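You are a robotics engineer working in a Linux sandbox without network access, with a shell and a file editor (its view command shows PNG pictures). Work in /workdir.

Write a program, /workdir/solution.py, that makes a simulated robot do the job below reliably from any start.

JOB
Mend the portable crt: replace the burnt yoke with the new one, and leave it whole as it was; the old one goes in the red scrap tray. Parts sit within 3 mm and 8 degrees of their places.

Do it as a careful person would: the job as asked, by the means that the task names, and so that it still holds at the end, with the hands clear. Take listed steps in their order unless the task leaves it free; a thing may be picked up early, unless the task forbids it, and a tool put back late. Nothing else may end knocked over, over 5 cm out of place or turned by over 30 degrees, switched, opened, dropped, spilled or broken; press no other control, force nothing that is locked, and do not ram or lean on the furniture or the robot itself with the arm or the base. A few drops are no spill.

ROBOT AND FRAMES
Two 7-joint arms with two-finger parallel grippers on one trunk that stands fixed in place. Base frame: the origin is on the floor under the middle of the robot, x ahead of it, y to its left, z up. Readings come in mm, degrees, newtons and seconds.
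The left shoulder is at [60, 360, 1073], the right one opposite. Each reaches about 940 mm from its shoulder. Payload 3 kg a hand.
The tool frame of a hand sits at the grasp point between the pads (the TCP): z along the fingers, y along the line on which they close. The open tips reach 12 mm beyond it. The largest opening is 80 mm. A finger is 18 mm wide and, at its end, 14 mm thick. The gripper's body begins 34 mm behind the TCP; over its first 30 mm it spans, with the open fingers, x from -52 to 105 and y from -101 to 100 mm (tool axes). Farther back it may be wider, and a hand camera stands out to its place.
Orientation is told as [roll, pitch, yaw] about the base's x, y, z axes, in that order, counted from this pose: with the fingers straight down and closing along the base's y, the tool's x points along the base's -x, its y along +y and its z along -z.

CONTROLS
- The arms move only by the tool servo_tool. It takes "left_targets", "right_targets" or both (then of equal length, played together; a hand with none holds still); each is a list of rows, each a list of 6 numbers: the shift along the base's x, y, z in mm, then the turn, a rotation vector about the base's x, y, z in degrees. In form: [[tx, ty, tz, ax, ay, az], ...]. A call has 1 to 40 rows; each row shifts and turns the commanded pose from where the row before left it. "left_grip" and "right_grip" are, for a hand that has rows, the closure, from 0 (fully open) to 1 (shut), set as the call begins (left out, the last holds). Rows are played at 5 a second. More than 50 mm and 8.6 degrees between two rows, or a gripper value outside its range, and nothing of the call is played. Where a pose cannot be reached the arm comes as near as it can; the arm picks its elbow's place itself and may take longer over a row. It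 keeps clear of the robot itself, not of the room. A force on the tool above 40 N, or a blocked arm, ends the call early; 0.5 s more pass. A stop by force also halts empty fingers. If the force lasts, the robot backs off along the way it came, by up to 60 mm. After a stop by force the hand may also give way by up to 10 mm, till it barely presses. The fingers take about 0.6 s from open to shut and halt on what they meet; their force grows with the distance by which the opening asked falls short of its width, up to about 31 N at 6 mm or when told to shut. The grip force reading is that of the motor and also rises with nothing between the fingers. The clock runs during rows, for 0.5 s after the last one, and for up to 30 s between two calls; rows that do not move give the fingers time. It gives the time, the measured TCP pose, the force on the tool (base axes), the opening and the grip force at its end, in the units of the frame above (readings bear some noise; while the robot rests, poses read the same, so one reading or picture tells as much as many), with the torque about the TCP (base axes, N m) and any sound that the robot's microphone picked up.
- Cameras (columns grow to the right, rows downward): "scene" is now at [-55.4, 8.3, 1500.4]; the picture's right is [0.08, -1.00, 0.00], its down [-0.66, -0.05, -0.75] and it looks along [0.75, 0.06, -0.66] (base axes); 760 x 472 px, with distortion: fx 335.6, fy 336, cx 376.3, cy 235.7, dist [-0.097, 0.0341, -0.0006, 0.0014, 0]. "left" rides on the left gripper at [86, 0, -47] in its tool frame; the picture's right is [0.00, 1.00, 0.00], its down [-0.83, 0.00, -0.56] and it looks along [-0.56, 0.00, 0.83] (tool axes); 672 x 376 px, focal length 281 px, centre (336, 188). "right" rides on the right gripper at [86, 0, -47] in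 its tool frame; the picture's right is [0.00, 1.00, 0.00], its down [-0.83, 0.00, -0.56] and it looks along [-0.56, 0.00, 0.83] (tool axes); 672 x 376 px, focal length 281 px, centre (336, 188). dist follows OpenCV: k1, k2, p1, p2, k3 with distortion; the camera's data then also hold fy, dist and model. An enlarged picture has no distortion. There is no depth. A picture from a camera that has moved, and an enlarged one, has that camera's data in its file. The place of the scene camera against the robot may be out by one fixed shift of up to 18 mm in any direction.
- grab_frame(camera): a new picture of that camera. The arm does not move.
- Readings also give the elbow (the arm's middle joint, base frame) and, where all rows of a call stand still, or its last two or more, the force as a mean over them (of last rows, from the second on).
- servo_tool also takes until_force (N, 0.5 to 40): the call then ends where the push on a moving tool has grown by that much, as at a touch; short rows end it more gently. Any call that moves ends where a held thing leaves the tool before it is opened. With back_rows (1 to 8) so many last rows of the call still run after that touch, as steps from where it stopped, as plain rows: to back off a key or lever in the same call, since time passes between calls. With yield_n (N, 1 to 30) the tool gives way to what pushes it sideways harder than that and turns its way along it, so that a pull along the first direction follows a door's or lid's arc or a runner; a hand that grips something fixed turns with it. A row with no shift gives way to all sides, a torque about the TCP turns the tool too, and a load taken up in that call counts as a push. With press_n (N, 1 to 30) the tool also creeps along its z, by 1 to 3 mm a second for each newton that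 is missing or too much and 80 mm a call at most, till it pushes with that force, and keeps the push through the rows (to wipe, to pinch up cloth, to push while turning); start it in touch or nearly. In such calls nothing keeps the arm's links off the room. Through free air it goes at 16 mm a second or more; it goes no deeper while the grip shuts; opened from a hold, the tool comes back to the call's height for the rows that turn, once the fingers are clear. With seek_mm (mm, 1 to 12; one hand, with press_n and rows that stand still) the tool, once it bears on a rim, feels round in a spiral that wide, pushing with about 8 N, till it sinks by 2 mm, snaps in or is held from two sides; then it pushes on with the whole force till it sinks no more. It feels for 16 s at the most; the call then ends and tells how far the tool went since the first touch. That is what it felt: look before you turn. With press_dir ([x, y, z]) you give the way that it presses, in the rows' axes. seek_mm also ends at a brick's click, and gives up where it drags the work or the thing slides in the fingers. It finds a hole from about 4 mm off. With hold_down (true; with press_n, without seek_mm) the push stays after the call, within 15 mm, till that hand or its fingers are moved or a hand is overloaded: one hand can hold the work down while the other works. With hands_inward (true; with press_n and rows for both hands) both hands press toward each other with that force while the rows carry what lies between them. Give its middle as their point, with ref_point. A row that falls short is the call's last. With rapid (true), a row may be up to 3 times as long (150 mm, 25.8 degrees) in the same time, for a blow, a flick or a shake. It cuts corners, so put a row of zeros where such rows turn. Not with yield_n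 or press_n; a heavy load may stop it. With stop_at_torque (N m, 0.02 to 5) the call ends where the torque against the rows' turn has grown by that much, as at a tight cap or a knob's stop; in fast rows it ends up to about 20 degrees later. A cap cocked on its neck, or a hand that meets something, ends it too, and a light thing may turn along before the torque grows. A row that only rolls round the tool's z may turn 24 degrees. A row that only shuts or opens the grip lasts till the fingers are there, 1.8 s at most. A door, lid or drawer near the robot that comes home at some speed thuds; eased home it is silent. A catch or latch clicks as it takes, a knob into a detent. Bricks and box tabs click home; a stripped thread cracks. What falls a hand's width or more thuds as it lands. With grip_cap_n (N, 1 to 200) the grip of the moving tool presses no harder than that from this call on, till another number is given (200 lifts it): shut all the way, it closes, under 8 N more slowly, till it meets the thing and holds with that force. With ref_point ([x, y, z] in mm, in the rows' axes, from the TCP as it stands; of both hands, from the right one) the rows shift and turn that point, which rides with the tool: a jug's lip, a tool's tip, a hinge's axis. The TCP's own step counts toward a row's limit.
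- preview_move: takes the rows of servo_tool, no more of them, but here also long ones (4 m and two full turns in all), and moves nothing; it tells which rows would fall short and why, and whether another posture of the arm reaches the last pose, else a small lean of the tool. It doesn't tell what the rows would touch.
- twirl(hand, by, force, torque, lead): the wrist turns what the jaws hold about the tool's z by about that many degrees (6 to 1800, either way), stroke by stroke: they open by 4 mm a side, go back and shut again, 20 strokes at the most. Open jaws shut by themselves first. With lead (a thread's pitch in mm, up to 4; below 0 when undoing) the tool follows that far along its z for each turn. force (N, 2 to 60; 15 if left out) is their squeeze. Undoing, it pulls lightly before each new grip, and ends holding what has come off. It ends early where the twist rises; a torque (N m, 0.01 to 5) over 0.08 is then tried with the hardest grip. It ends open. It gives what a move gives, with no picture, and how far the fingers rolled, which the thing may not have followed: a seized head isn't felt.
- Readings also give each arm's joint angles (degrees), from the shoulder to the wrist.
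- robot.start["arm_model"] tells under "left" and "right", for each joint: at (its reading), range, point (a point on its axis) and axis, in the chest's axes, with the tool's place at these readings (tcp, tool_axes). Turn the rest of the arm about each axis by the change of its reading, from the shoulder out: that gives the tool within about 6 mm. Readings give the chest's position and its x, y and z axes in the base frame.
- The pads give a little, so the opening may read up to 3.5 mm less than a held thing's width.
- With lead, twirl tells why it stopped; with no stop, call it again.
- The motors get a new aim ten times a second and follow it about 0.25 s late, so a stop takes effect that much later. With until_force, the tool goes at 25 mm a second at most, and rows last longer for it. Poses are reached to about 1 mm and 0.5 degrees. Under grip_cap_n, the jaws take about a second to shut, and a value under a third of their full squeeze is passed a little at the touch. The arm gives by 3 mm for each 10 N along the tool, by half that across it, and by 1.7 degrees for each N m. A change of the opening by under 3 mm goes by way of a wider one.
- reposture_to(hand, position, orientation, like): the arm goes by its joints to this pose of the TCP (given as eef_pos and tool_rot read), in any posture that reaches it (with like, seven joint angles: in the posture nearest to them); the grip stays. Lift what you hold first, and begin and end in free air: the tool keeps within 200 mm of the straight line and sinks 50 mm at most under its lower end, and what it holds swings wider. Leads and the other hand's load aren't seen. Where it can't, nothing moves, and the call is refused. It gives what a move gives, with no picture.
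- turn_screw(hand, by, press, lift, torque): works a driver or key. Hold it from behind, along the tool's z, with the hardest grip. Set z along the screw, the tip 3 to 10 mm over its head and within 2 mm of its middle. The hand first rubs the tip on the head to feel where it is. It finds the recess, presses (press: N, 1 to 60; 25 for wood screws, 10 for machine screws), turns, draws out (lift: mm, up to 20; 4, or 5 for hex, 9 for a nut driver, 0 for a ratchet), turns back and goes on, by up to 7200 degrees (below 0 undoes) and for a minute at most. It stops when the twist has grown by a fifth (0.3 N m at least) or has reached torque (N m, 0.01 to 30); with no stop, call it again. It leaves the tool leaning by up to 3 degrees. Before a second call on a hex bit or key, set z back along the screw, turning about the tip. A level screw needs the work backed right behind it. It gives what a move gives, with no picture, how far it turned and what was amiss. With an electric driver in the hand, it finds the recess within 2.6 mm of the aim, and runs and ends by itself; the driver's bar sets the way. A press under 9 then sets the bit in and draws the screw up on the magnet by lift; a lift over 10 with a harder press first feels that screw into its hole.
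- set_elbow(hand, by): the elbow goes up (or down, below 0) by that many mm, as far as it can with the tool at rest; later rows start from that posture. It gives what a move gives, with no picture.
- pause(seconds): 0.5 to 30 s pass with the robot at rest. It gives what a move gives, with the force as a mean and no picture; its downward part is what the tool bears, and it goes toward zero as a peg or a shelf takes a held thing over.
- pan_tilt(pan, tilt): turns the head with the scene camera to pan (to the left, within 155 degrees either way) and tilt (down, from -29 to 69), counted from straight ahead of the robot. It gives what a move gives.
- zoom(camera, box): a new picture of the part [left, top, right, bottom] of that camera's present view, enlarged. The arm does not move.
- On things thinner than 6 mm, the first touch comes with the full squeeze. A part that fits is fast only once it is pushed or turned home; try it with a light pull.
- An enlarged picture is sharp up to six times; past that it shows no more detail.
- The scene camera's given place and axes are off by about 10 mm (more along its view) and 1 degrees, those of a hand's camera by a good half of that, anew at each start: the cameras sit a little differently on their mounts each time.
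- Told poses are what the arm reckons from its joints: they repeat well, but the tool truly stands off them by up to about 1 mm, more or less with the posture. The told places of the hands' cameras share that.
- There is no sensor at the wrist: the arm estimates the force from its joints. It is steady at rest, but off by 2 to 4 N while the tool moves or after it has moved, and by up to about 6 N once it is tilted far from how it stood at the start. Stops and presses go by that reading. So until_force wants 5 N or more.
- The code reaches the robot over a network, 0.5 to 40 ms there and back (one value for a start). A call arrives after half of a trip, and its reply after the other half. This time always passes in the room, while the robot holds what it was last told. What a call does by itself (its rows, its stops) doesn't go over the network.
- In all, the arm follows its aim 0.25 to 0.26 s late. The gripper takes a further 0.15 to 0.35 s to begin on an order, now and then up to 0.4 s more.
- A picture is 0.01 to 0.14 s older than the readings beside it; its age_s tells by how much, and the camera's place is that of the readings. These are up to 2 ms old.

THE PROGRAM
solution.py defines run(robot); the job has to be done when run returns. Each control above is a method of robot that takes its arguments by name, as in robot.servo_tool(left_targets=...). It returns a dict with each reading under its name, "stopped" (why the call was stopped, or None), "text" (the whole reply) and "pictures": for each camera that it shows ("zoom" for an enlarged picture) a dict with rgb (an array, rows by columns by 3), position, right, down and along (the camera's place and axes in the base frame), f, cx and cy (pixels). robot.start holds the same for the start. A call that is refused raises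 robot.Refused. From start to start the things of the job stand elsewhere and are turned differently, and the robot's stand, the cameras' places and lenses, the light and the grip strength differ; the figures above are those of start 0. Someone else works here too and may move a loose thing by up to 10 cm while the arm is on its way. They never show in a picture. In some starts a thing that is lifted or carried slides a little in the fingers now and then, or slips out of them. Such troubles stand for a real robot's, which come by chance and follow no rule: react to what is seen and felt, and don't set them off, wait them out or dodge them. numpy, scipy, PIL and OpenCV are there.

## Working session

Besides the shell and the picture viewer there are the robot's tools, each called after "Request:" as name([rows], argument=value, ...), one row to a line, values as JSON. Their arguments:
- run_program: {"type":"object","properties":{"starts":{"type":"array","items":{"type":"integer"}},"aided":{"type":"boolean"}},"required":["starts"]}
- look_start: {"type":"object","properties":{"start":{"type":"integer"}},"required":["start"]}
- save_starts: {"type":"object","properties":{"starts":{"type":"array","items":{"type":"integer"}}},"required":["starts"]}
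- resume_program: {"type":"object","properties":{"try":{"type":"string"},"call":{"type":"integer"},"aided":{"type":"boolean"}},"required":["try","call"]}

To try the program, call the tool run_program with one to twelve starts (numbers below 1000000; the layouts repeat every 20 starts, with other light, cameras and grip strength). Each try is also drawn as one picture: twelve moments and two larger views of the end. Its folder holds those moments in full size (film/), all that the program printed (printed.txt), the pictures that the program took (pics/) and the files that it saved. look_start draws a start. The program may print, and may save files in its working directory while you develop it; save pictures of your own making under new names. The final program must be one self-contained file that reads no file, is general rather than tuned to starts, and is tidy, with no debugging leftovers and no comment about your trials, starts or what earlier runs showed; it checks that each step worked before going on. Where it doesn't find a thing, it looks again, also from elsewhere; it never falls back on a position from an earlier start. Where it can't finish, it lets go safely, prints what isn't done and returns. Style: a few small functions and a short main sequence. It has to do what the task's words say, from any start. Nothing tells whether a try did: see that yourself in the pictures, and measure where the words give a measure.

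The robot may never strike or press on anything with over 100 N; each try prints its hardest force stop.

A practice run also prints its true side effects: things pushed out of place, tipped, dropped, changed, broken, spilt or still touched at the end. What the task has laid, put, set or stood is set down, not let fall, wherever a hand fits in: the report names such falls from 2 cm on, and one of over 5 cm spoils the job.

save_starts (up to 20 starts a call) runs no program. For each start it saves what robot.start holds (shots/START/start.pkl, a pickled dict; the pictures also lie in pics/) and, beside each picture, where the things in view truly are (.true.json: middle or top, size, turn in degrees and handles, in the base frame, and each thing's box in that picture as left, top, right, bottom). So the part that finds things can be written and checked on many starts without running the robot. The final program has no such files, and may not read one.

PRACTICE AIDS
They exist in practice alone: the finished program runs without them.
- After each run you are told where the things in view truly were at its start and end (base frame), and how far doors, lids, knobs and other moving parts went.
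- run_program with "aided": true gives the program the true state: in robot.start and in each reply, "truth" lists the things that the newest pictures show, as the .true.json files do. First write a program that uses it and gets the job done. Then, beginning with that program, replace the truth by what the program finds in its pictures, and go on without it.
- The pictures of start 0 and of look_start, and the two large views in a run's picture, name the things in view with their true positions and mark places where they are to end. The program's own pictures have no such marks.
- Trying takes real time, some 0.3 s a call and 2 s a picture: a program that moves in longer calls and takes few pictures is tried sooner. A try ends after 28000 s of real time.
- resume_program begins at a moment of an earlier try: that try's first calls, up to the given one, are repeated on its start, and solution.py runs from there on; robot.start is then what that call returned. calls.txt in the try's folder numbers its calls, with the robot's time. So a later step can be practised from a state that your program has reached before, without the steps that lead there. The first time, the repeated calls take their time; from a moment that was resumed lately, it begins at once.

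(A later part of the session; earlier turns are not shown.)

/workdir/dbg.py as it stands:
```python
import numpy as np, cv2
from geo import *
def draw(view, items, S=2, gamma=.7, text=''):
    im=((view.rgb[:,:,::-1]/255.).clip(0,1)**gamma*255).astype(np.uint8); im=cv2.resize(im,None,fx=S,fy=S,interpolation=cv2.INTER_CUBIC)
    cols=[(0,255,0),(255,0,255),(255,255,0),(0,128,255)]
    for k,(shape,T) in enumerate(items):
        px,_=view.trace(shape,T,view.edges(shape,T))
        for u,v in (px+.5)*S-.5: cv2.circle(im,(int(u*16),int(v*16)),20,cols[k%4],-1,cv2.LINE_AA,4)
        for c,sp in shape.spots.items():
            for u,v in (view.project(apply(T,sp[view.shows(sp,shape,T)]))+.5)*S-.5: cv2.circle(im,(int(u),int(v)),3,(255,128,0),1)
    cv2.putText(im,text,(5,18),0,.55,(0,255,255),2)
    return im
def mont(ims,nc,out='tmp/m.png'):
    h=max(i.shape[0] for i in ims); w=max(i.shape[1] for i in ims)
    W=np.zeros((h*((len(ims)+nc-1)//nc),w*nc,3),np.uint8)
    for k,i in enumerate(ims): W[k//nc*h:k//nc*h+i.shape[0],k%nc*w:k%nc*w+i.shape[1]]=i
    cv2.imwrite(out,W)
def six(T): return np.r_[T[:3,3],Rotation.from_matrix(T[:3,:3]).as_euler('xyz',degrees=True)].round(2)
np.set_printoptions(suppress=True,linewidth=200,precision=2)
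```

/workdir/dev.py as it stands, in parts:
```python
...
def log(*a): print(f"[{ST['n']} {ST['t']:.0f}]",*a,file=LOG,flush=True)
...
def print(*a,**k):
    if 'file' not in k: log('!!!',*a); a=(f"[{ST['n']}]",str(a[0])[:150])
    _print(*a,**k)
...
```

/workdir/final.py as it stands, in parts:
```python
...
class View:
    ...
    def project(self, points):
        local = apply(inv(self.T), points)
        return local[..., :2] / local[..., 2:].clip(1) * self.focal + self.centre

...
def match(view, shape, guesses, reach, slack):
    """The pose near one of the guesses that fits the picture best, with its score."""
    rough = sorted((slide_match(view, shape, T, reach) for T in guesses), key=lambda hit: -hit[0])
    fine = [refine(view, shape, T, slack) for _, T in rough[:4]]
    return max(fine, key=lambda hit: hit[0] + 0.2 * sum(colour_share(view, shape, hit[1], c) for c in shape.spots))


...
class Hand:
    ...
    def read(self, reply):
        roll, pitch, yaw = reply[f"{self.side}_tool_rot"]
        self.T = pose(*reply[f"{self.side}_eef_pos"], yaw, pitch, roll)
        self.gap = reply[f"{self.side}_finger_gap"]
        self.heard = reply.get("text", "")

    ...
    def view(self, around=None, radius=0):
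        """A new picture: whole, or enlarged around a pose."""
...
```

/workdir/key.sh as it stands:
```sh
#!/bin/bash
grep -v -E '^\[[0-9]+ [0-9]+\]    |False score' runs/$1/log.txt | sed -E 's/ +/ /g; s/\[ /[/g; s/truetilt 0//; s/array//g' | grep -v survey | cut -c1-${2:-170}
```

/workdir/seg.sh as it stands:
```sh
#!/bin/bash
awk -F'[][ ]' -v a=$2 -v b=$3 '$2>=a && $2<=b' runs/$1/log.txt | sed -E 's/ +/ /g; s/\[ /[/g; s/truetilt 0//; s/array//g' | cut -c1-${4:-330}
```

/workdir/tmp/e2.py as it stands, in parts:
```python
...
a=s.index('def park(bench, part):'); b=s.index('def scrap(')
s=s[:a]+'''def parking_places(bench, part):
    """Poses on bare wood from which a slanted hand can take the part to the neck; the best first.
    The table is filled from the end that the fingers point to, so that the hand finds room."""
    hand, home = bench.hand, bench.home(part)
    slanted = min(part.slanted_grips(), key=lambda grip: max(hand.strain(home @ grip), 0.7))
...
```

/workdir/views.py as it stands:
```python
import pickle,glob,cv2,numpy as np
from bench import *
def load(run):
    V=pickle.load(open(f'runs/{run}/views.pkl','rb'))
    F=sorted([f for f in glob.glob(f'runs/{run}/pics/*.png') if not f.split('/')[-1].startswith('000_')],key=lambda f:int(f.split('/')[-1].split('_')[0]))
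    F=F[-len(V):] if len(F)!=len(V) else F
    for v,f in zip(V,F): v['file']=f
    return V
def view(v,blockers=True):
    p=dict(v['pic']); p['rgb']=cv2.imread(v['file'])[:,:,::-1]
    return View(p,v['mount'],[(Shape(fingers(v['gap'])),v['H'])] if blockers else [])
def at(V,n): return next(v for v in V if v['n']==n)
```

Request:
run_program(starts=[15,16,17,18,19,3,7,14], aided=true)

```text
start 15: the program ran to its end; ended at 246 s after 81 calls; force stops 0; side effects: none; picture: runs/017_start15/film.png
truly, at the start (base frame, mm): new yoke middle [569.0, 273.0, 773.0], turned -159.0 degrees; yoke wedge middle [557.0, -106.0, 853.0], turned -120.0 degrees; yoke wedge middle [655.0, -50.0, 853.0], turned 0.0 degrees; yoke wedge middle [557.0, 6.0, 853.0], turned 120.0 degrees; yellow magnet ring middle [586.0, -50.0, 927.0], turned -90.0 degrees; purple magnet ring middle [586.0, -50.0, 937.0], turned -90.0 degrees; white magnet ring middle [586.0, -50.0, 947.0], turned -90.0 degrees; neck clamp middle [590.0, -56.0, 917.0], turned -90.0 degrees; socket board middle [590.0, -50.0, 979.0], turned -90.0 degrees; burnt yoke middle [590.0, -50.0, 884.0], turned -90.0 degrees; scrap top [590.0, -344.0, 744.0], turned -74.0 degrees
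truly, at the end (base frame, mm): new yoke middle [569.0, 273.0, 773.0], turned -159.0 degrees; yoke wedge middle [557.0, -106.0, 853.0], turned -120.0 degrees; yoke wedge middle [655.0, -50.0, 853.0], turned 0.0 degrees; yoke wedge middle [557.0, 7.0, 853.0], turned 120.0 degrees; yellow magnet ring middle [586.0, -50.0, 927.0], turned -90.0 degrees; purple magnet ring middle [586.0, -50.0, 937.0], turned -90.0 degrees; white magnet ring middle [586.0, -50.0, 947.0], turned -90.0 degrees; neck clamp middle [590.0, -55.0, 917.0], turned -90.0 degrees; socket board middle [602.0, 197.0, 760.0], turned -6.0 degrees; burnt yoke middle [590.0, -50.0, 884.0], turned -90.0 degrees; scrap top [590.0, -344.0, 744.0], turned -74.0 degrees; red scrap tray middle [590.0, -344.0, 756.0], turned -74.0 degrees
[53] Trying again: the socket board slipped out of the fingers.
[79] Stopped: the socket board is nowhere to be seen. Not done: take off the socket board; take off the white ring; take off the purple ring; take off the 
real 338 cpu 79

start 16: the program ran to its end; ended at 934 s after 346 calls; force stops 0; side effects: none; picture: runs/017_start16/film.png
truly, at the start (base frame, mm): new yoke middle [586.0, 312.0, 773.0], turned 82.0 degrees; yoke wedge middle [557.0, -106.0, 853.0], turned -120.0 degrees; yoke wedge middle [655.0, -50.0, 853.0], turned 0.0 degrees; yoke wedge middle [557.0, 6.0, 853.0], turned 120.0 degrees; yellow magnet ring middle [586.0, -50.0, 927.0], turned -90.0 degrees; purple magnet ring middle [586.0, -50.0, 937.0], turned -90.0 degrees; white magnet ring middle [586.0, -50.0, 947.0], turned -90.0 degrees; neck clamp middle [590.0, -56.0, 917.0], turned -90.0 degrees; socket board middle [590.0, -50.0, 979.0], turned -90.0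 degrees; burnt yoke middle [590.0, -50.0, 884.0], turned -90.0 degrees; scrap top [622.0, -328.0, 744.0], turned -84.0 degrees; red scrap tray middle [622.0, -328.0, 756.0], turned -84.0 degrees; portable tube middle [590.0, -50.0, 862.0], turned -90.0 degrees
truly, at the end (base frame, mm): new yoke middle [530.0, 230.0, 773.0], turned 68.0 degrees; yoke wedge middle [551.0, -113.0, 850.0], turned -121.0 degrees; yoke wedge middle [663.0, -52.0, 850.0], turned -1.0 degrees; yoke wedge middle [553.0, 14.0, 850.0], turned 120.0 degrees; yellow magnet ring middle [492.0, 486.0, 745.0], turned -35.0 degrees; purple magnet ring middle [673.0, 231.0, 751.0], turned 54.0 degrees; white magnet ring middle [573.0, 505.0, 745.0], turned -19.0 degrees; neck clamp middle [455.0, 164.0, 745.0], turned -81.0 degrees; socket board middle [634.0, 224.0, 760.0], turned 60.0 degrees; burnt yoke middle [623.0, -329.0, 771.0], turned -126.0 degrees; scrap top [622.0, -328.0, 744.0], turned -84.0 degrees; red scrap tray middle [622.0, -328.0, 756.0], turned -84.0 degrees
[53] Trying again: the socket board slipped out of the fingers.
[111] Trying again: the purple ring slipped out of the fingers.
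[271] Trying again: the new yoke slipped out of the fingers.
[322] Trying again: the new yoke slipped out of the fingers.
[344] Stopped: the new yoke is nowhere to be seen. Not done: fit the new yoke; push in the wedge at -60 degrees; push in the wedge at 180 degrees; push in t
real 1032 cpu 251

start 17: the program ran to its end; ended at 964 s after 334 calls; force stops 0; side effects: yk new on the floor; picture: runs/017_start17/film.png
truly, at the start (base frame, mm): new yoke middle [667.0, 230.0, 773.0], turned -138.0 degrees; yoke wedge middle [657.0, -56.0, 853.0], turned -120.0 degrees; yoke wedge middle [755.0, 0.0, 853.0], turned 0.0 degrees; yoke wedge middle [657.0, 56.0, 853.0], turned 120.0 degrees; yellow magnet ring middle [686.0, 0.0, 927.0], turned -90.0 degrees; purple magnet ring middle [686.0, 0.0, 937.0], turned -90.0 degrees; white magnet ring middle [686.0, 0.0, 947.0], turned -90.0 degrees; neck clamp middle [690.0, -6.0, 917.0], turned -90.0 degrees; socket board middle [690.0, 0.0, 979.0], turned -90.0 degrees; burnt yoke middle [690.0, 0.0, 884.0], turned -90.0 degrees; scrap top [765.0, -322.0, 744.0], turned -113.0 degrees
truly, at the end (base frame, mm): new yoke middle [436.0, 520.0, 36.0], turned 44.0 degrees; yoke wedge middle [651.0, -63.0, 850.0], turned -120.0 degrees; yoke wedge middle [764.0, -1.0, 850.0], turned -1.0 degrees; yoke wedge middle [652.0, 64.0, 850.0], turned 120.0 degrees; yellow magnet ring middle [732.0, 496.0, 745.0], turned -38.0 degrees; purple magnet ring middle [592.0, 536.0, 745.0], turned -49.0 degrees; white magnet ring middle [673.0, 556.0, 745.0], turned -32.0 degrees; neck clamp middle [721.0, 180.0, 750.0], turned 6.0 degrees; socket board middle [574.0, 319.0, 754.0], turned -60.0 degrees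; burnt yoke middle [764.0, -323.0, 771.0], turned -127.0 degrees; scrap top [765.0, -322.0, 744.0], turned -113.0 degrees
[157] Trying again: the clamp slipped out of the fingers.
[296] Trying again: the new yoke slipped out of the fingers.
[313] Trying again: the left hand was held up: out of reach.
[332] Stopped: the new yoke is nowhere to be seen. Not done: fit the new yoke; push in the wedge at -60 degrees; push in the wedge at 180 degrees; push in t
real 1076 cpu 276

start 18: the program ran to its end; ended at 837 s after 298 calls; force stops 0; side effects: yk burnt was dropped, not set down; picture: runs/017_start18/film.png
truly, at the start (base frame, mm): new yoke middle [623.0, 255.0, 771.0], turned 117.0 degrees; yoke wedge middle [657.0, -56.0, 853.0], turned -120.0 degrees; yoke wedge middle [755.0, 0.0, 853.0], turned 0.0 degrees; yoke wedge middle [657.0, 56.0, 853.0], turned 120.0 degrees; yellow magnet ring middle [686.0, 0.0, 927.0], turned -90.0 degrees; purple magnet ring middle [686.0, 0.0, 937.0], turned -90.0 degrees; white magnet ring middle [686.0, 0.0, 947.0], turned -90.0 degrees; neck clamp middle [690.0, -6.0, 917.0], turned -90.0 degrees; socket board middle [690.0, 0.0, 979.0], turned -90.0 degrees; burnt yoke middle [690.0, 0.0, 884.0], turned -90.0 degrees; scrap top [672.0, -319.0, 744.0], turned -86.0 degrees
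truly, at the end (base frame, mm): new yoke middle [623.0, 255.0, 771.0], turned 117.0 degrees; yoke wedge middle [652.0, -63.0, 850.0], turned -120.0 degrees; yoke wedge middle [764.0, 1.0, 850.0], turned -1.0 degrees; yoke wedge middle [652.0, 63.0, 850.0], turned 121.0 degrees; yellow magnet ring middle [591.0, 537.0, 745.0], turned -48.0 degrees; purple magnet ring middle [672.0, 557.0, 745.0], turned -31.0 degrees; white magnet ring middle [680.0, 185.0, 745.0], turned -70.0 degrees; neck clamp middle [738.0, 417.0, 745.0], turned -33.0 degrees; socket board middle [553.0, 359.0, 754.0], turned -55.0 degrees; burnt yoke middle [677.0, -155.0, 799.0], turned -116.0 degrees; scrap top [672.0, -319.0, 744.0], turned -86.0 degrees
[81] Trying again: the white ring slipped out of the fingers.
[240] Trying again: the burnt yoke slipped out of the fingers.
[259] Trying again: the right hand was held up: out of reach.
[296] Stopped: the burnt yoke is nowhere to be seen. Not done: scrap the burnt yoke; fit the new yoke; push in the wedge at -60 degrees; push in the wedge a
real 920 cpu 200

start 19: the program ran to its end; ended at 976 s after 348 calls; force stops 0; side effects: yk burnt was dropped, not set down; picture: runs/017_start19/film.png
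truly, at the start (base frame, mm): new yoke middle [688.0, 292.0, 773.0], turned 161.0 degrees; yoke wedge middle [657.0, -106.0, 853.0], turned -120.0 degrees; yoke wedge middle [755.0, -50.0, 853.0], turned 0.0 degrees; yoke wedge middle [657.0, 6.0, 853.0], turned 120.0 degrees; yellow magnet ring middle [686.0, -50.0, 927.0], turned -90.0 degrees; purple magnet ring middle [686.0, -50.0, 937.0], turned -90.0 degrees; white magnet ring middle [686.0, -50.0, 947.0], turned -90.0 degrees; neck clamp middle [690.0, -56.0, 917.0], turned -90.0 degrees; socket board middle [690.0, -50.0, 979.0], turned -90.0 degrees; burnt yoke middle [690.0, -50.0, 884.0], turned -90.0 degrees; scrap top [736.0, -372.0, 744.0], turned -84.0 degrees; portable tube middle [690.0, -50.0, 862.0], turned -90.0 degrees; yoke board middle [673.0, 223.0, 743.0], turned -112.0 degrees
truly, at the end (base frame, mm): new yoke middle [688.0, 292.0, 773.0], turned 161.0 degrees; yoke wedge middle [652.0, -113.0, 850.0], turned -120.0 degrees; yoke wedge middle [764.0, -50.0, 850.0], turned 1.0 degrees; yoke wedge middle [654.0, 15.0, 850.0], turned 122.0 degrees; yellow magnet ring middle [816.0, 251.0, 745.0], turned 14.0 degrees; purple magnet ring middle [591.0, 409.0, 745.0], turned -50.0 degrees; white magnet ring middle [574.0, 506.0, 745.0], turned -19.0 degrees; neck clamp middle [536.0, 207.0, 745.0], turned -73.0 degrees; socket board middle [675.0, 512.0, 754.0], turned -22.0 degrees; burnt yoke middle [690.0, -50.0, 884.0], turned -90.0 degrees; scrap top [736.0, -372.0, 744.0], turned -84.0 degrees
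[135] Trying again: the yellow ring slipped out of the fingers.
[241] Trying again: the burnt yoke slipped out of the fingers.
[270] Trying again: the right hand was held up: out of reach.
[305] Trying again: the right hand was held up: out of reach.
[315] Trying again: the right hand was held up: out of reach.
[325] Trying again: the right hand was held up: out of reach.
[335] Trying again: the right hand was held up: out of reach.
[345] Trying again: the right hand was held up: out of reach.
[346] Stopped: the burnt yoke could not be put in its place. Not done: scrap the burnt yoke; fit the new yoke; push in the wedge at -60 degrees; push in the
real 1074 cpu 272

start 3: the program ran to its end; ended at 239 s after 76 calls; force stops 0; side effects: none; picture: runs/017_start3/film.png
truly, at the start (base frame, mm): new yoke middle [609.0, 205.0, 772.0], turned -157.0 degrees; yoke wedge middle [607.0, -106.0, 853.0], turned -120.0 degrees; yoke wedge middle [705.0, -50.0, 853.0], turned 0.0 degrees; yoke wedge middle [607.0, 6.0, 853.0], turned 120.0 degrees; yellow magnet ring middle [636.0, -50.0, 927.0], turned -90.0 degrees; purple magnet ring middle [636.0, -50.0, 937.0], turned -90.0 degrees; white magnet ring middle [636.0, -50.0, 947.0], turned -90.0 degrees; neck clamp middle [640.0, -56.0, 917.0], turned -90.0 degrees; socket board middle [640.0, -50.0, 979.0], turned -90.0 degrees; burnt yoke middle [640.0, -50.0, 884.0], turned -90.0 degrees; scrap top [704.0, -349.0, 744.0], turned -60.0 degrees; portable tube middle [640.0, -50.0, 862.0], turned -90.0 degrees
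truly, at the end (base frame, mm): new yoke middle [609.0, 205.0, 772.0], turned -157.0 degrees; yoke wedge middle [607.0, -107.0, 853.0], turned -120.0 degrees; yoke wedge middle [705.0, -50.0, 853.0], turned 0.0 degrees; yoke wedge middle [607.0, 6.0, 853.0], turned 120.0 degrees; yellow magnet ring middle [636.0, -50.0, 927.0], turned -90.0 degrees; purple magnet ring middle [636.0, -50.0, 937.0], turned -90.0 degrees; white magnet ring middle [636.0, -51.0, 947.0], turned -90.0 degrees; neck clamp middle [640.0, -56.0, 917.0], turned -90.0 degrees; socket board middle [655.0, 111.0, 754.0], turned 123.0 degrees; burnt yoke middle [640.0, -50.0, 884.0], turned -90.0 degrees; scrap top [704.0, -349.0, 744.0], turned -60.0 degrees
[54] Trying again: the socket board slipped out of the fingers.
[74] Stopped: the socket board is nowhere to be seen. Not done: take off the socket board; take off the white ring; take off the purple ring; take off the 
real 303 cpu 77

start 7: the program ran to its end; ended at 1141 s after 485 calls; force stops 0; side effects: none; picture: runs/017_start7/film.png
truly, at the start (base frame, mm): new yoke middle [657.0, 343.0, 773.0], turned 148.0 degrees; yoke wedge middle [607.0, -6.0, 853.0], turned -120.0 degrees; yoke wedge middle [705.0, 50.0, 853.0], turned 0.0 degrees; yoke wedge middle [607.0, 106.0, 853.0], turned 120.0 degrees; yellow magnet ring middle [636.0, 50.0, 927.0], turned -90.0 degrees; purple magnet ring middle [636.0, 50.0, 937.0], turned -90.0 degrees; white magnet ring middle [636.0, 50.0, 947.0], turned -90.0 degrees; neck clamp middle [640.0, 44.0, 917.0], turned -90.0 degrees; socket board middle [640.0, 50.0, 979.0], turned -90.0 degrees; burnt yoke middle [640.0, 50.0, 884.0], turned -90.0 degrees;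 scrap top [625.0, -265.0, 744.0], turned -71.0 degrees
truly, at the end (base frame, mm): new yoke middle [640.0, 50.0, 884.0], turned -89.0 degrees; yoke wedge middle [606.0, -7.0, 853.0], turned -120.0 degrees; yoke wedge middle [705.0, 50.0, 853.0], turned 0.0 degrees; yoke wedge middle [608.0, 107.0, 853.0], turned 120.0 degrees; yellow magnet ring middle [603.0, 229.0, 745.0], turned -74.0 degrees; purple magnet ring middle [702.0, 586.0, 745.0], turned -29.0 degrees; white magnet ring middle [623.0, 606.0, 745.0], turned -26.0 degrees; neck clamp middle [640.0, 44.0, 917.0], turned -95.0 degrees; socket board middle [544.0, 289.0, 754.0], turned -47.0 degrees; burnt yoke middle [625.0, -264.0, 771.0], turned -136.0 degrees; scrap top [625.0, -265.0, 744.0], turned -71.0 degrees
[132] Trying again: the yellow ring slipped out of the fingers.
[163] Trying again: the clamp slipped out of the fingers.
[277] Trying again: the new yoke slipped out of the fingers.
[428] Trying again: there is no way to take the yellow ring.
[437] Trying again: there is no way to take the yellow ring.
[446] Trying again: there is no way to take the yellow ring.
[455] Trying again: there is no way to take the yellow ring.
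[464] Trying again: there is no way to take the yellow ring.
[473] Trying again: there is no way to take the yellow ring.
[482] Trying again: there is no way to take the yellow ring.
[483] Stopped: the yellow ring could not be put in its place. Not done: put back the yellow ring; put back the purple ring; put back the white ring; put bac
real 1084 cpu 167

start 14: the program ran to its end; ended at 452 s after 169 calls; force stops 0; side effects: none; picture: runs/017_start14/film.png
truly, at the start (base frame, mm): new yoke middle [700.0, 283.0, 773.0], turned 33.0 degrees; yoke wedge middle [657.0, -6.0, 853.0], turned -120.0 degrees; yoke wedge middle [755.0, 50.0, 853.0], turned 0.0 degrees; yoke wedge middle [657.0, 106.0, 853.0], turned 120.0 degrees; yellow magnet ring middle [686.0, 50.0, 927.0], turned -90.0 degrees; purple magnet ring middle [686.0, 50.0, 937.0], turned -90.0 degrees; white magnet ring middle [686.0, 50.0, 947.0], turned -90.0 degrees; neck clamp middle [690.0, 44.0, 917.0], turned -90.0 degrees; socket board middle [690.0, 50.0, 979.0], turned -90.0 degrees; burnt yoke middle [690.0, 50.0, 884.0], turned -90.0 degrees; scrap top [729.0, -234.0, 744.0], turned -102.0 degrees
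truly, at the end (base frame, mm): new yoke middle [700.0, 283.0, 773.0], turned 33.0 degrees; yoke wedge middle [657.0, -7.0, 853.0], turned -120.0 degrees; yoke wedge middle [755.0, 50.0, 853.0], turned 0.0 degrees; yoke wedge middle [657.0, 106.0, 853.0], turned 120.0 degrees; yellow magnet ring middle [685.0, 229.0, 759.0], turned 145.0 degrees; purple magnet ring middle [648.0, 209.0, 745.0], turned 40.0 degrees; white magnet ring middle [672.0, 607.0, 745.0], turned -28.0 degrees; neck clamp middle [690.0, 44.0, 917.0], turned -90.0 degrees; socket board middle [555.0, 350.0, 754.0], turned -56.0 degrees; burnt yoke middle [690.0, 50.0, 884.0], turned -90.0 degrees; scrap top [729.0, -234.0, 744.0], turned -102.0 degrees
[112] Trying again: the purple ring slipped out of the fingers.
[143] Trying again: the yellow ring slipped out of the fingers.
[167] Stopped: the yellow ring is nowhere to be seen. Not done: take off the yellow ring; take off the clamp; draw back the wedge at -60 degrees; draw back 
real 505 cpu 96
```

```bash
cd /workdir && cat > drops.py <<'E'
# list how dropped parts came to lie: python3 drops.py RUN...
import sys,re
from replay import *
ims=[]
for run in sys.argv[1:]:
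    V=load(run); L=open(f'runs/{run}/log.txt').read().split('\n')
    for i,l in enumerate(L):
        m=re.match(r'\[(\d+) \d+\] !!! Trying again: the (.*) slipped',l)
        if not m: continue
        n,name=int(m[1]),m[2]; d=next((x[x.index('DROP')+5+len(name):] for x in L[i-4:i] if 'DROP' in x),'natural')
        key={'clamp':'neck clamp'}.get(name,name.replace(' ring',' magnet ring'))
        vs=[(v,t) for v in V if v['n']>n for t in v['truth'] or [] if t['name']==key]
        if not vs: print(run,n,name,d,'never seen'); continue
        v,t=vs[0]; c=np.array(t['centre'],float)
        print(run,n,name,d,'->',(c-v['tube'][:3,3]).round(),'yaw',t['yaw'],'tilt',t['tilt'],'view',v['n'])
        w=view(v); u=w.project(c); im=cv2.getRectSubPix(cv2.imread(v['file']),(150,150),tuple(map(float,u))); im=cv2.resize(((im/255)**.7*255).astype(np.uint8),(240,240),interpolation=cv2.INTER_CUBIC); cv2.putText(im,f'{run[9:]}:{n} {name}',(2,12),0,.42,(0,255,255)); ims.append(im)
mont(ims,6)
E
python3 drops.py 017_start{15,16,17,18,19,3,7,14}
```

```text
017_start15 53 socket board natural -> [ 12. 247.  20.] yaw -6.0 tilt 180 view 58
017_start16 53 socket board  [-5.  83.9] -> [ 16. 300.  24.] yaw 16.0 tilt 26 view 58
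017_start16 111 purple ring  [-31.  160.6] -> [ 80. 281.  11.] yaw 54.0 tilt 0 view 116
017_start16 271 new yoke natural -> [ -6. 344.  33.] yaw 83.0 tilt 0 view 276
017_start16 322 new yoke  [-53.9 102.3] -> [-59. 281.  33.] yaw 68.0 tilt 180 view 327
017_start17 157 clamp  [  8.  152.5] -> [ 30. 180.  10.] yaw 6.0 tilt 18 view 162
017_start17 296 new yoke  [-79.1  30.1] -> [-254.  519. -704.] yaw 44.0 tilt 117 view 301
017_start18 81 white ring  [ -8.  222.8] -> [-10. 185.   5.] yaw -70.0 tilt 0 view 86
017_start18 240 burnt yoke  [ -12.8 -195.3] -> [ -12. -156.   59.] yaw -116.0 tilt 53 view 245
017_start19 135 yellow ring  [-32.   82.7] -> [126. 300.   4.] yaw 14.0 tilt 0 view 140
017_start19 241 burnt yoke  [  4.1 -47.3] -> [  1.   1. 143.] yaw -90.0 tilt 0 view 246
017_start3 54 socket board  [ -6.8 167.7] -> [ 15. 162.  14.] yaw 123.0 tilt 180 view 59
017_start7 132 yellow ring  [-40.4 214.5] -> [-37. 179.   5.] yaw -74.0 tilt 0 view 137
017_start7 163 clamp  [-39.3  93.4] -> [ 70. 155.   9.] yaw -71.0 tilt 10 view 168
017_start7 277 new yoke natural -> [-24. 332.  33.] yaw -156.0 tilt 0 view 282
017_start14 112 purple ring  [-30.6 160.4] -> [-40. 160.   4.] yaw 39.0 tilt 180 view 117
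017_start14 143 yellow ring  [-26.2 133.5] -> [ -5. 179.  18.] yaw 145.0 tilt 44 view 148
```

View /workdir/tmp/m.png

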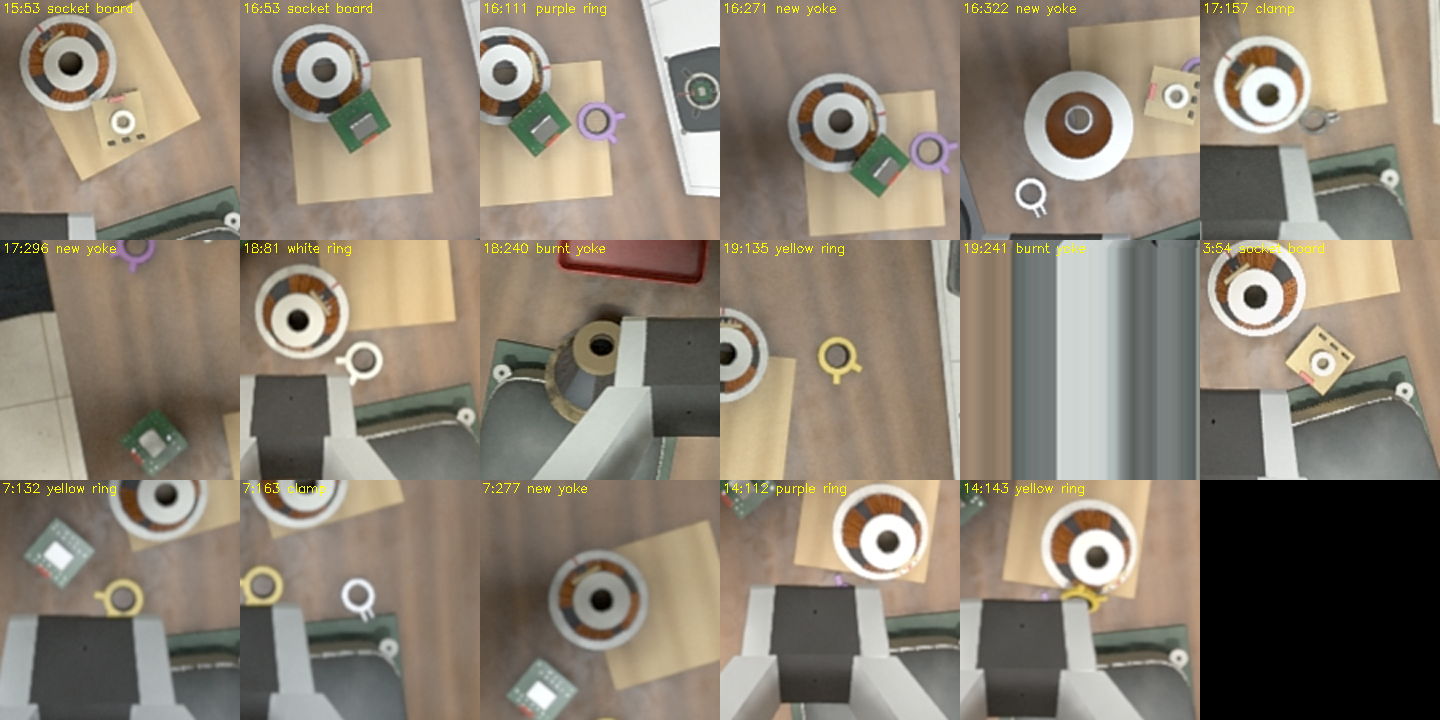

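```bash
cd /workdir
cat > tmp/fl.py <<'E'
import sys; sys.path.insert(0,'.')
from replay import *
ims=[]
for run,key,lo,hi in (('017_start14','purple magnet ring',112,130),('017_start16','purple magnet ring',111,130),('017_start17','neck clamp',157,175),('017_start7','neck clamp',163,180),('017_start16','neck clamp',170,185),('017_start15','socket board',53,70)):
    vs=[(v,t) for v in load(run) if lo<v['n']<hi and v['tag'][-1]=='inspect' for t in v['truth'] if t['name']==key]
    if not vs: continue
    v,t=min(vs,key=lambda a:norm(a[0]['H'][:3,3]-a[1]['centre'])); w=view(v); u=w.project(np.array(t['centre'],float)); print(run,v['n'],t['tilt'],t.get('size'))
    im=cv2.getRectSubPix(cv2.imread(v['file']),(250,250),tuple(map(float,u))); ims.append(cv2.resize(im,(440,440),interpolation=cv2.INTER_CUBIC))
mont(ims,3)
E
python3 tmp/fl.py
```

```text
017_start14 122 180 [42.0, 50.0, 10.0]
017_start16 121 0 [42.0, 50.0, 10.0]
017_start17 170 18 [44.0, 33.0, 10.0]
017_start7 173 10 [44.0, 33.0, 10.0]
017_start16 174 0 [44.0, 33.0, 10.0]
017_start15 67 180 [54.0, 54.0, 29.0]
```

View /workdir/tmp/m.png

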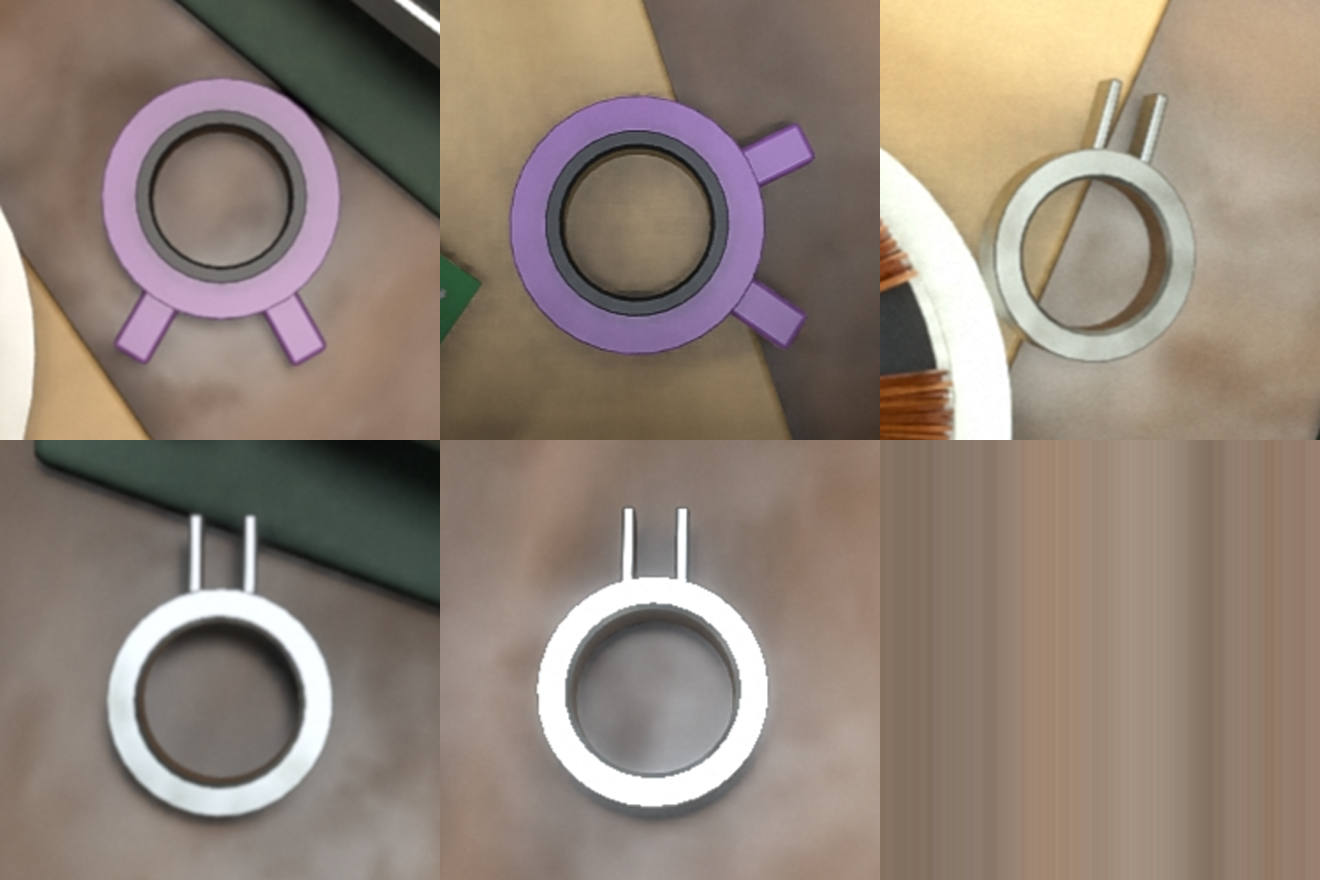

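```bash
cd /workdir; ./key.sh 017_start19 | awk -F'[][ ]' '$2>=240 && $2<316' | grep -v " tube"; ./seg.sh 017_start19 268 270 420;  ./seg.sh 017_start19 303 305 420; ./seg.sh 017_start18 258 259 400; ./seg.sh 017_start17 312 313 400
```

```text
[240 547] !!! DROP burnt yoke [4.1 -47.3]
[241 549] !!! Trying again: the burnt yoke slipped out of the fingers.
[251 579] see burnt yoke True score 0.58 [0.0] [852.8 -192.5 733.5 -1.2 3.2 -11.9] ERR [162.8 -142.5 -123.5] yaw 168.1 
[251 579] see burnt yoke True score 0.49 [0.0] [408.3 -251.7 736.6 -2.2 -2.7 95.8] ERR [-281.7 -201.7 -120.4] yaw -84.2 
[257 609] see burnt yoke True score 0.73 [0.0] [429.9 -56.9 748.7 -1.3 -1.1 -167.5] ERR [-260.1 -6.9 -108.3] yaw 12.5 
[257 609] see burnt yoke True score 0.53 [0.0] [700.6 -24.5 752.3 6.3 3.4 60. ] ERR [10.6 25.5 -104.7] yaw -120.0 
[257 609] see burnt yoke True score 0.44 [0.0] [701.3 -15.3 744.5 -4.2 -3.6 75.5] ERR [11.3 34.7 -112.5] yaw -104.5 
[263 638] see burnt yoke True score 0.77 [0.0] [822.9 -455.4 743. 1.3 -8.1 119.7] ERR [132.9 -405.4 -114. ] yaw -60.3 
[263 638] see burnt yoke True score 0.51 [0.0] [348. -375.3 746.9 12.9 7.3 12.8] ERR [-342. -325.3 -110.1] yaw -167.2 
[263 638] see burnt yoke True score 0.51 [0.0] [403.5 -345.5 740. 5.1 4.9 -156.3] ERR [-286.5 -295.5 -117. ] yaw 23.7 
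[269 666] see burnt yoke True score 0.62 [0.0] [915.8 -8.5 741.4 1.7 -4.8 155.9] ERR [225.8 41.5 -115.6] yaw -24.1 
[269 666] see burnt yoke True score 0.45 [0.0] [654. 7. 739.5 1.4 -2.6 -156.2] ERR [-36. 57. -117.5] yaw 23.8 
[269 666] see burnt yoke True score 0.44 [0.0] [675.4 19.7 740.8 -0.6 -0.8 23.9] ERR [-14.6 69.7 -116.2] yaw -156.1 
[270 678] !!! Trying again: the right hand was held up: out of reach.
[279 697] see burnt yoke True score 0.66 [0.0] [843.6 83.7 741.3 -5.5 1. -157.7] ERR [153.6 133.7 -115.7] yaw 22.3 
[283 719] see burnt yoke True score 0.79 [0.0] [853.1 -187.6 739. -1.3 1.4 -119.9] ERR [163.1 -137.6 -118. ] yaw 60.1 
[283 719] see burnt yoke True score 0.65 [0.0] [395.4 -270.9 746. 4.1 9.8 -17.3] ERR [-294.6 -220.9 -111. ] yaw 162.7 
[290 757] see burnt yoke True score 0.71 [0.0] [429.4 -57.2 747.4 -0.3 -1.4 -179.5] ERR [-260.6 -7.2 -109.6] yaw 0.5 
[290 757] see burnt yoke True score 0.46 [0.0] [702.1 -15.1 743. -4.1 -4.6 61.2] ERR [12.1 34.9 -114. ] yaw -118.8 
[290 757] see burnt yoke True score 0.45 [0.0] [702.7 -15. 742.1 -6.3 -0.6 107.2] ERR [12.7 35. -114.9] yaw -72.8 
[296 786] see burnt yoke True score 0.62 [1.0] [820.3 -457.7 741.8 2.2 -8.7 143.7] ERR [130.3 -407.7 -115.2] yaw -36.3 
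[296 786] see burnt yoke True score 0.62 [1.0] [820. -458.1 742. 2.7 -8.9 143.9] ERR [130. -408.1 -115. ] yaw -36.1 
[296 786] see burnt yoke True score 0.60 [0.0] [402.5 -343.6 742.7 -8.2 3.1 107.7] ERR [-287.5 -293.6 -114.3] yaw -72.3 
[296 786] see burnt yoke True score 0.48 [0.0] [347.1 -375.2 744.2 10.3 7. 1.4] ERR [-342.9 -325.2 -112.8] yaw -178.6 
[302 811] see burnt yoke True score 0.78 [0.0] [495.6 -127.5 739.1 -2.3 -6.5 96. ] ERR [-194.4 -77.5 -117.9] yaw -84.0 
[302 811] see burnt yoke True score 0.52 [0.0] [920.6 -9.2 745.1 -0.3 -1.7 119.5] ERR [230.6 40.8 -111.9] yaw -60.5 
[302 811] see burnt yoke True score 0.44 [0.0] [675.3 18.3 741.1 -2.3 0.9 47.9] ERR [-14.7 68.3 -115.9] yaw -132.1 
[302 811] see burnt yoke True score 0.44 [0.0] [657. 4. 742.4 4.3 0.8 155.8] ERR [-33. 54. -114.6] yaw -24.2 
[305 835] !!! Trying again: the right hand was held up: out of reach.
[314 854] see burnt yoke True score 0.84 [0.0] [844.9 84.7 737.4 3. 5.7 -35.5] ERR [154.9 134.7 -119.6] yaw 144.5 
[315 872] !!! Trying again: the right hand was held up: out of reach.
[268 666] overlook/travel r 21 [749.4 -220.2 1060.8] [0 34 106] e [-0.1 0.4 0.2] g 80.1 F [-1.3 0.8 -0.7] q [14 30 7 81 -39 76 -73]
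[269 666] see burnt yoke True score 0.62 [0.0] [915.8 -8.5 741.4 1.7 -4.8 155.9] ERR [225.8 41.5 -115.6] yaw -24.1 
[269 666] see burnt yoke True score 0.45 [0.0] [654. 7. 739.5 1.4 -2.6 -156.2] ERR [-36. 57. -117.5] yaw 23.8 
[269 666] see burnt yoke True score 0.44 [0.0] [675.4 19.7 740.8 -0.6 -0.8 23.9] ERR [-14.6 69.7 -116.2] yaw -156.1 
[269 666] see burnt yoke False score 0.21 [1.0] [763.8 -336.6 741.3 -1.4 12.1 -0.5] ERR [73.8 -286.6 -115.7] yaw 179.5 
[269 666] see burnt yoke False score 0.19 [1.0] [699.5 -344.1 741.2 0.5 0.1 -175.6] ERR [9.5 -294.1 -115.8] yaw 4.4 
[269 666] see burnt yoke False score 0.19 [1.0] [699.5 -344.2 741.2 0.6 0.1 -175.6] ERR [9.5 -294.2 -115.8] yaw 4.4 
[269 666] see burnt yoke False score 0.14 [1.0] [707.8 -421.3 739.8 1.6 0.2 -175.1] ERR [17.8 -371.3 -117.2] yaw 4.9 
[270 678] inspect/travel r 15 [832.4 -67.5 1063.5] [0 43 129] e [-48.4 -87.4 113.8] g 80.1 F [-1. -1.2 -0.8] q [29 66 5 25 -46 84 -96] right hand out of reach, approached as far as the arm can: row 8 (row 8: the arm is stretched; short by 18.0 mm and 2.0 degrees)
[270 678] !!! Trying again: the right hand was held up: out of reach.
[303 828] inspect/travel r 19 [470.6 -91.2 854.3] [0 48 124] e [0.1 -1. 0.2] g 80.1 F [-1.2 -0.7 0.5] q [28 22 19 129 -62 65 -31]
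[304 828] see burnt yoke False score 0.08 [0.0] [525.8 -132.3 738.3 -6.6 10.2 179.5] ERR [-164.2 -82.3 -118.7] yaw -0.5 
[305 835] inspect/travel r 21 [773.8 -4.4 1020.2] [0 48 121] e [-124.6 -34.3 -31.5] g 80.1 F [-0.3 -0.3 -0.6] q [36 70 8 22 -55 94 -83] right hand out of reach, approached as far as the arm can: row 15 (row 15: the arm is stretched; short by 25.0 mm and 0.0 degrees)
[305 835] !!! Trying again: the right hand was held up: out of reach.
[258 649] see burnt yoke False score 0.10 [0.0] [432.6 -2.8 745.7 0.5 10.9 -89.4] ERR [-244.4 152.2 -26.3] yaw 116.6 truetilt 53
[259 659] inspect/travel r 40 [633.9 109.7 960.9] [0 23 -10] e [-112.7 -71.3 19.4] g 79.4 F [-0.8 -0.8 -1.3] q [31 70 14 23 4 104 49] right hand out of reach, approached as far as the arm can: row 32 (row 32: the arm is stretched; short by 5.0 mm and 2.0 degrees)
[259 659] !!! Trying again: the right hand was held up: out of reach.
[312 798] see new yoke True score 0.84 [0.0, 1.0] [924.4 -54. 740.9 -4.3 -5.3 -165.5] ERR [488.4 -574. 731.9] yaw -119.5 truetilt 117
[312 798] see new yoke False score 0.27 [0.0, 0.92] [916.6 265.2 743.5 -3.1 6.9 -24.5] ERR [480.6 -254.8 734.5] yaw 21.5 truetilt 117
[312 798] see new yoke False score 0.26 [0.0, 0.0] [763.1 -105.7 740.9 1.8 0.8 -132. ] ERR [327.1 -625.7 731.9] yaw -86.0 truetilt 117
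[312 798] see new yoke False score 0.25 [0.0, 1.0] [518.1 28.3 737.6 -4.3 9.6 82. ] ERR [82.1 -491.7 728.6] yaw 128.0 truetilt 117
[312 798] see new yoke False score 0.24 [0.0, 1.0] [917.1 264.5 742.3 -3.3 -6.9 -171.2] ERR [481.1 -255.5 733.3] yaw -125.2 truetilt 117
[312 798] see new yoke False score 0.23 [0.0, 1.0] [928.2 264.2 744.6 -3. 2.7 113. ] ERR [492.2 -255.8 735.6] yaw 159.0 truetilt 117
[312 798] see new yoke False score 0.23 [0.0, 1.0] [908.2 186.6 741.3 5.9 -2.8 -64.6] ERR [472.2 -333.4 732.3] yaw -18.6 truetilt 117
[312 798] see new yoke False score 0.22 [0.0, 1.0] [988.1 172.2 740.2 2.1 3.5 143.7] ERR [552.1 -347.8 731.2] yaw -170.3 truetilt 117
[312 798] see new yoke False score 0.21 [0.0, 1.0] [981. 345.2 738.2 4.9 5.6 160.9] ERR [545. -174.8 729.2] yaw -153.1 truetilt 117
[313 818] inspect/travel l 13 [823.1 35.8 1053.2] [0 42 -133] e [-62.1 111.9 7.2] g 80.0 F [3.7 -1.8 1.3] q [30 66 8 24 -49 84 -97] left hand out of reach, approached as far as the arm can: row 7 (row 7: the arm is stretched; short by 15.0 mm and 2.0 degrees)
[313 818] !!! Trying again: the left hand was held up: out of reach.
```

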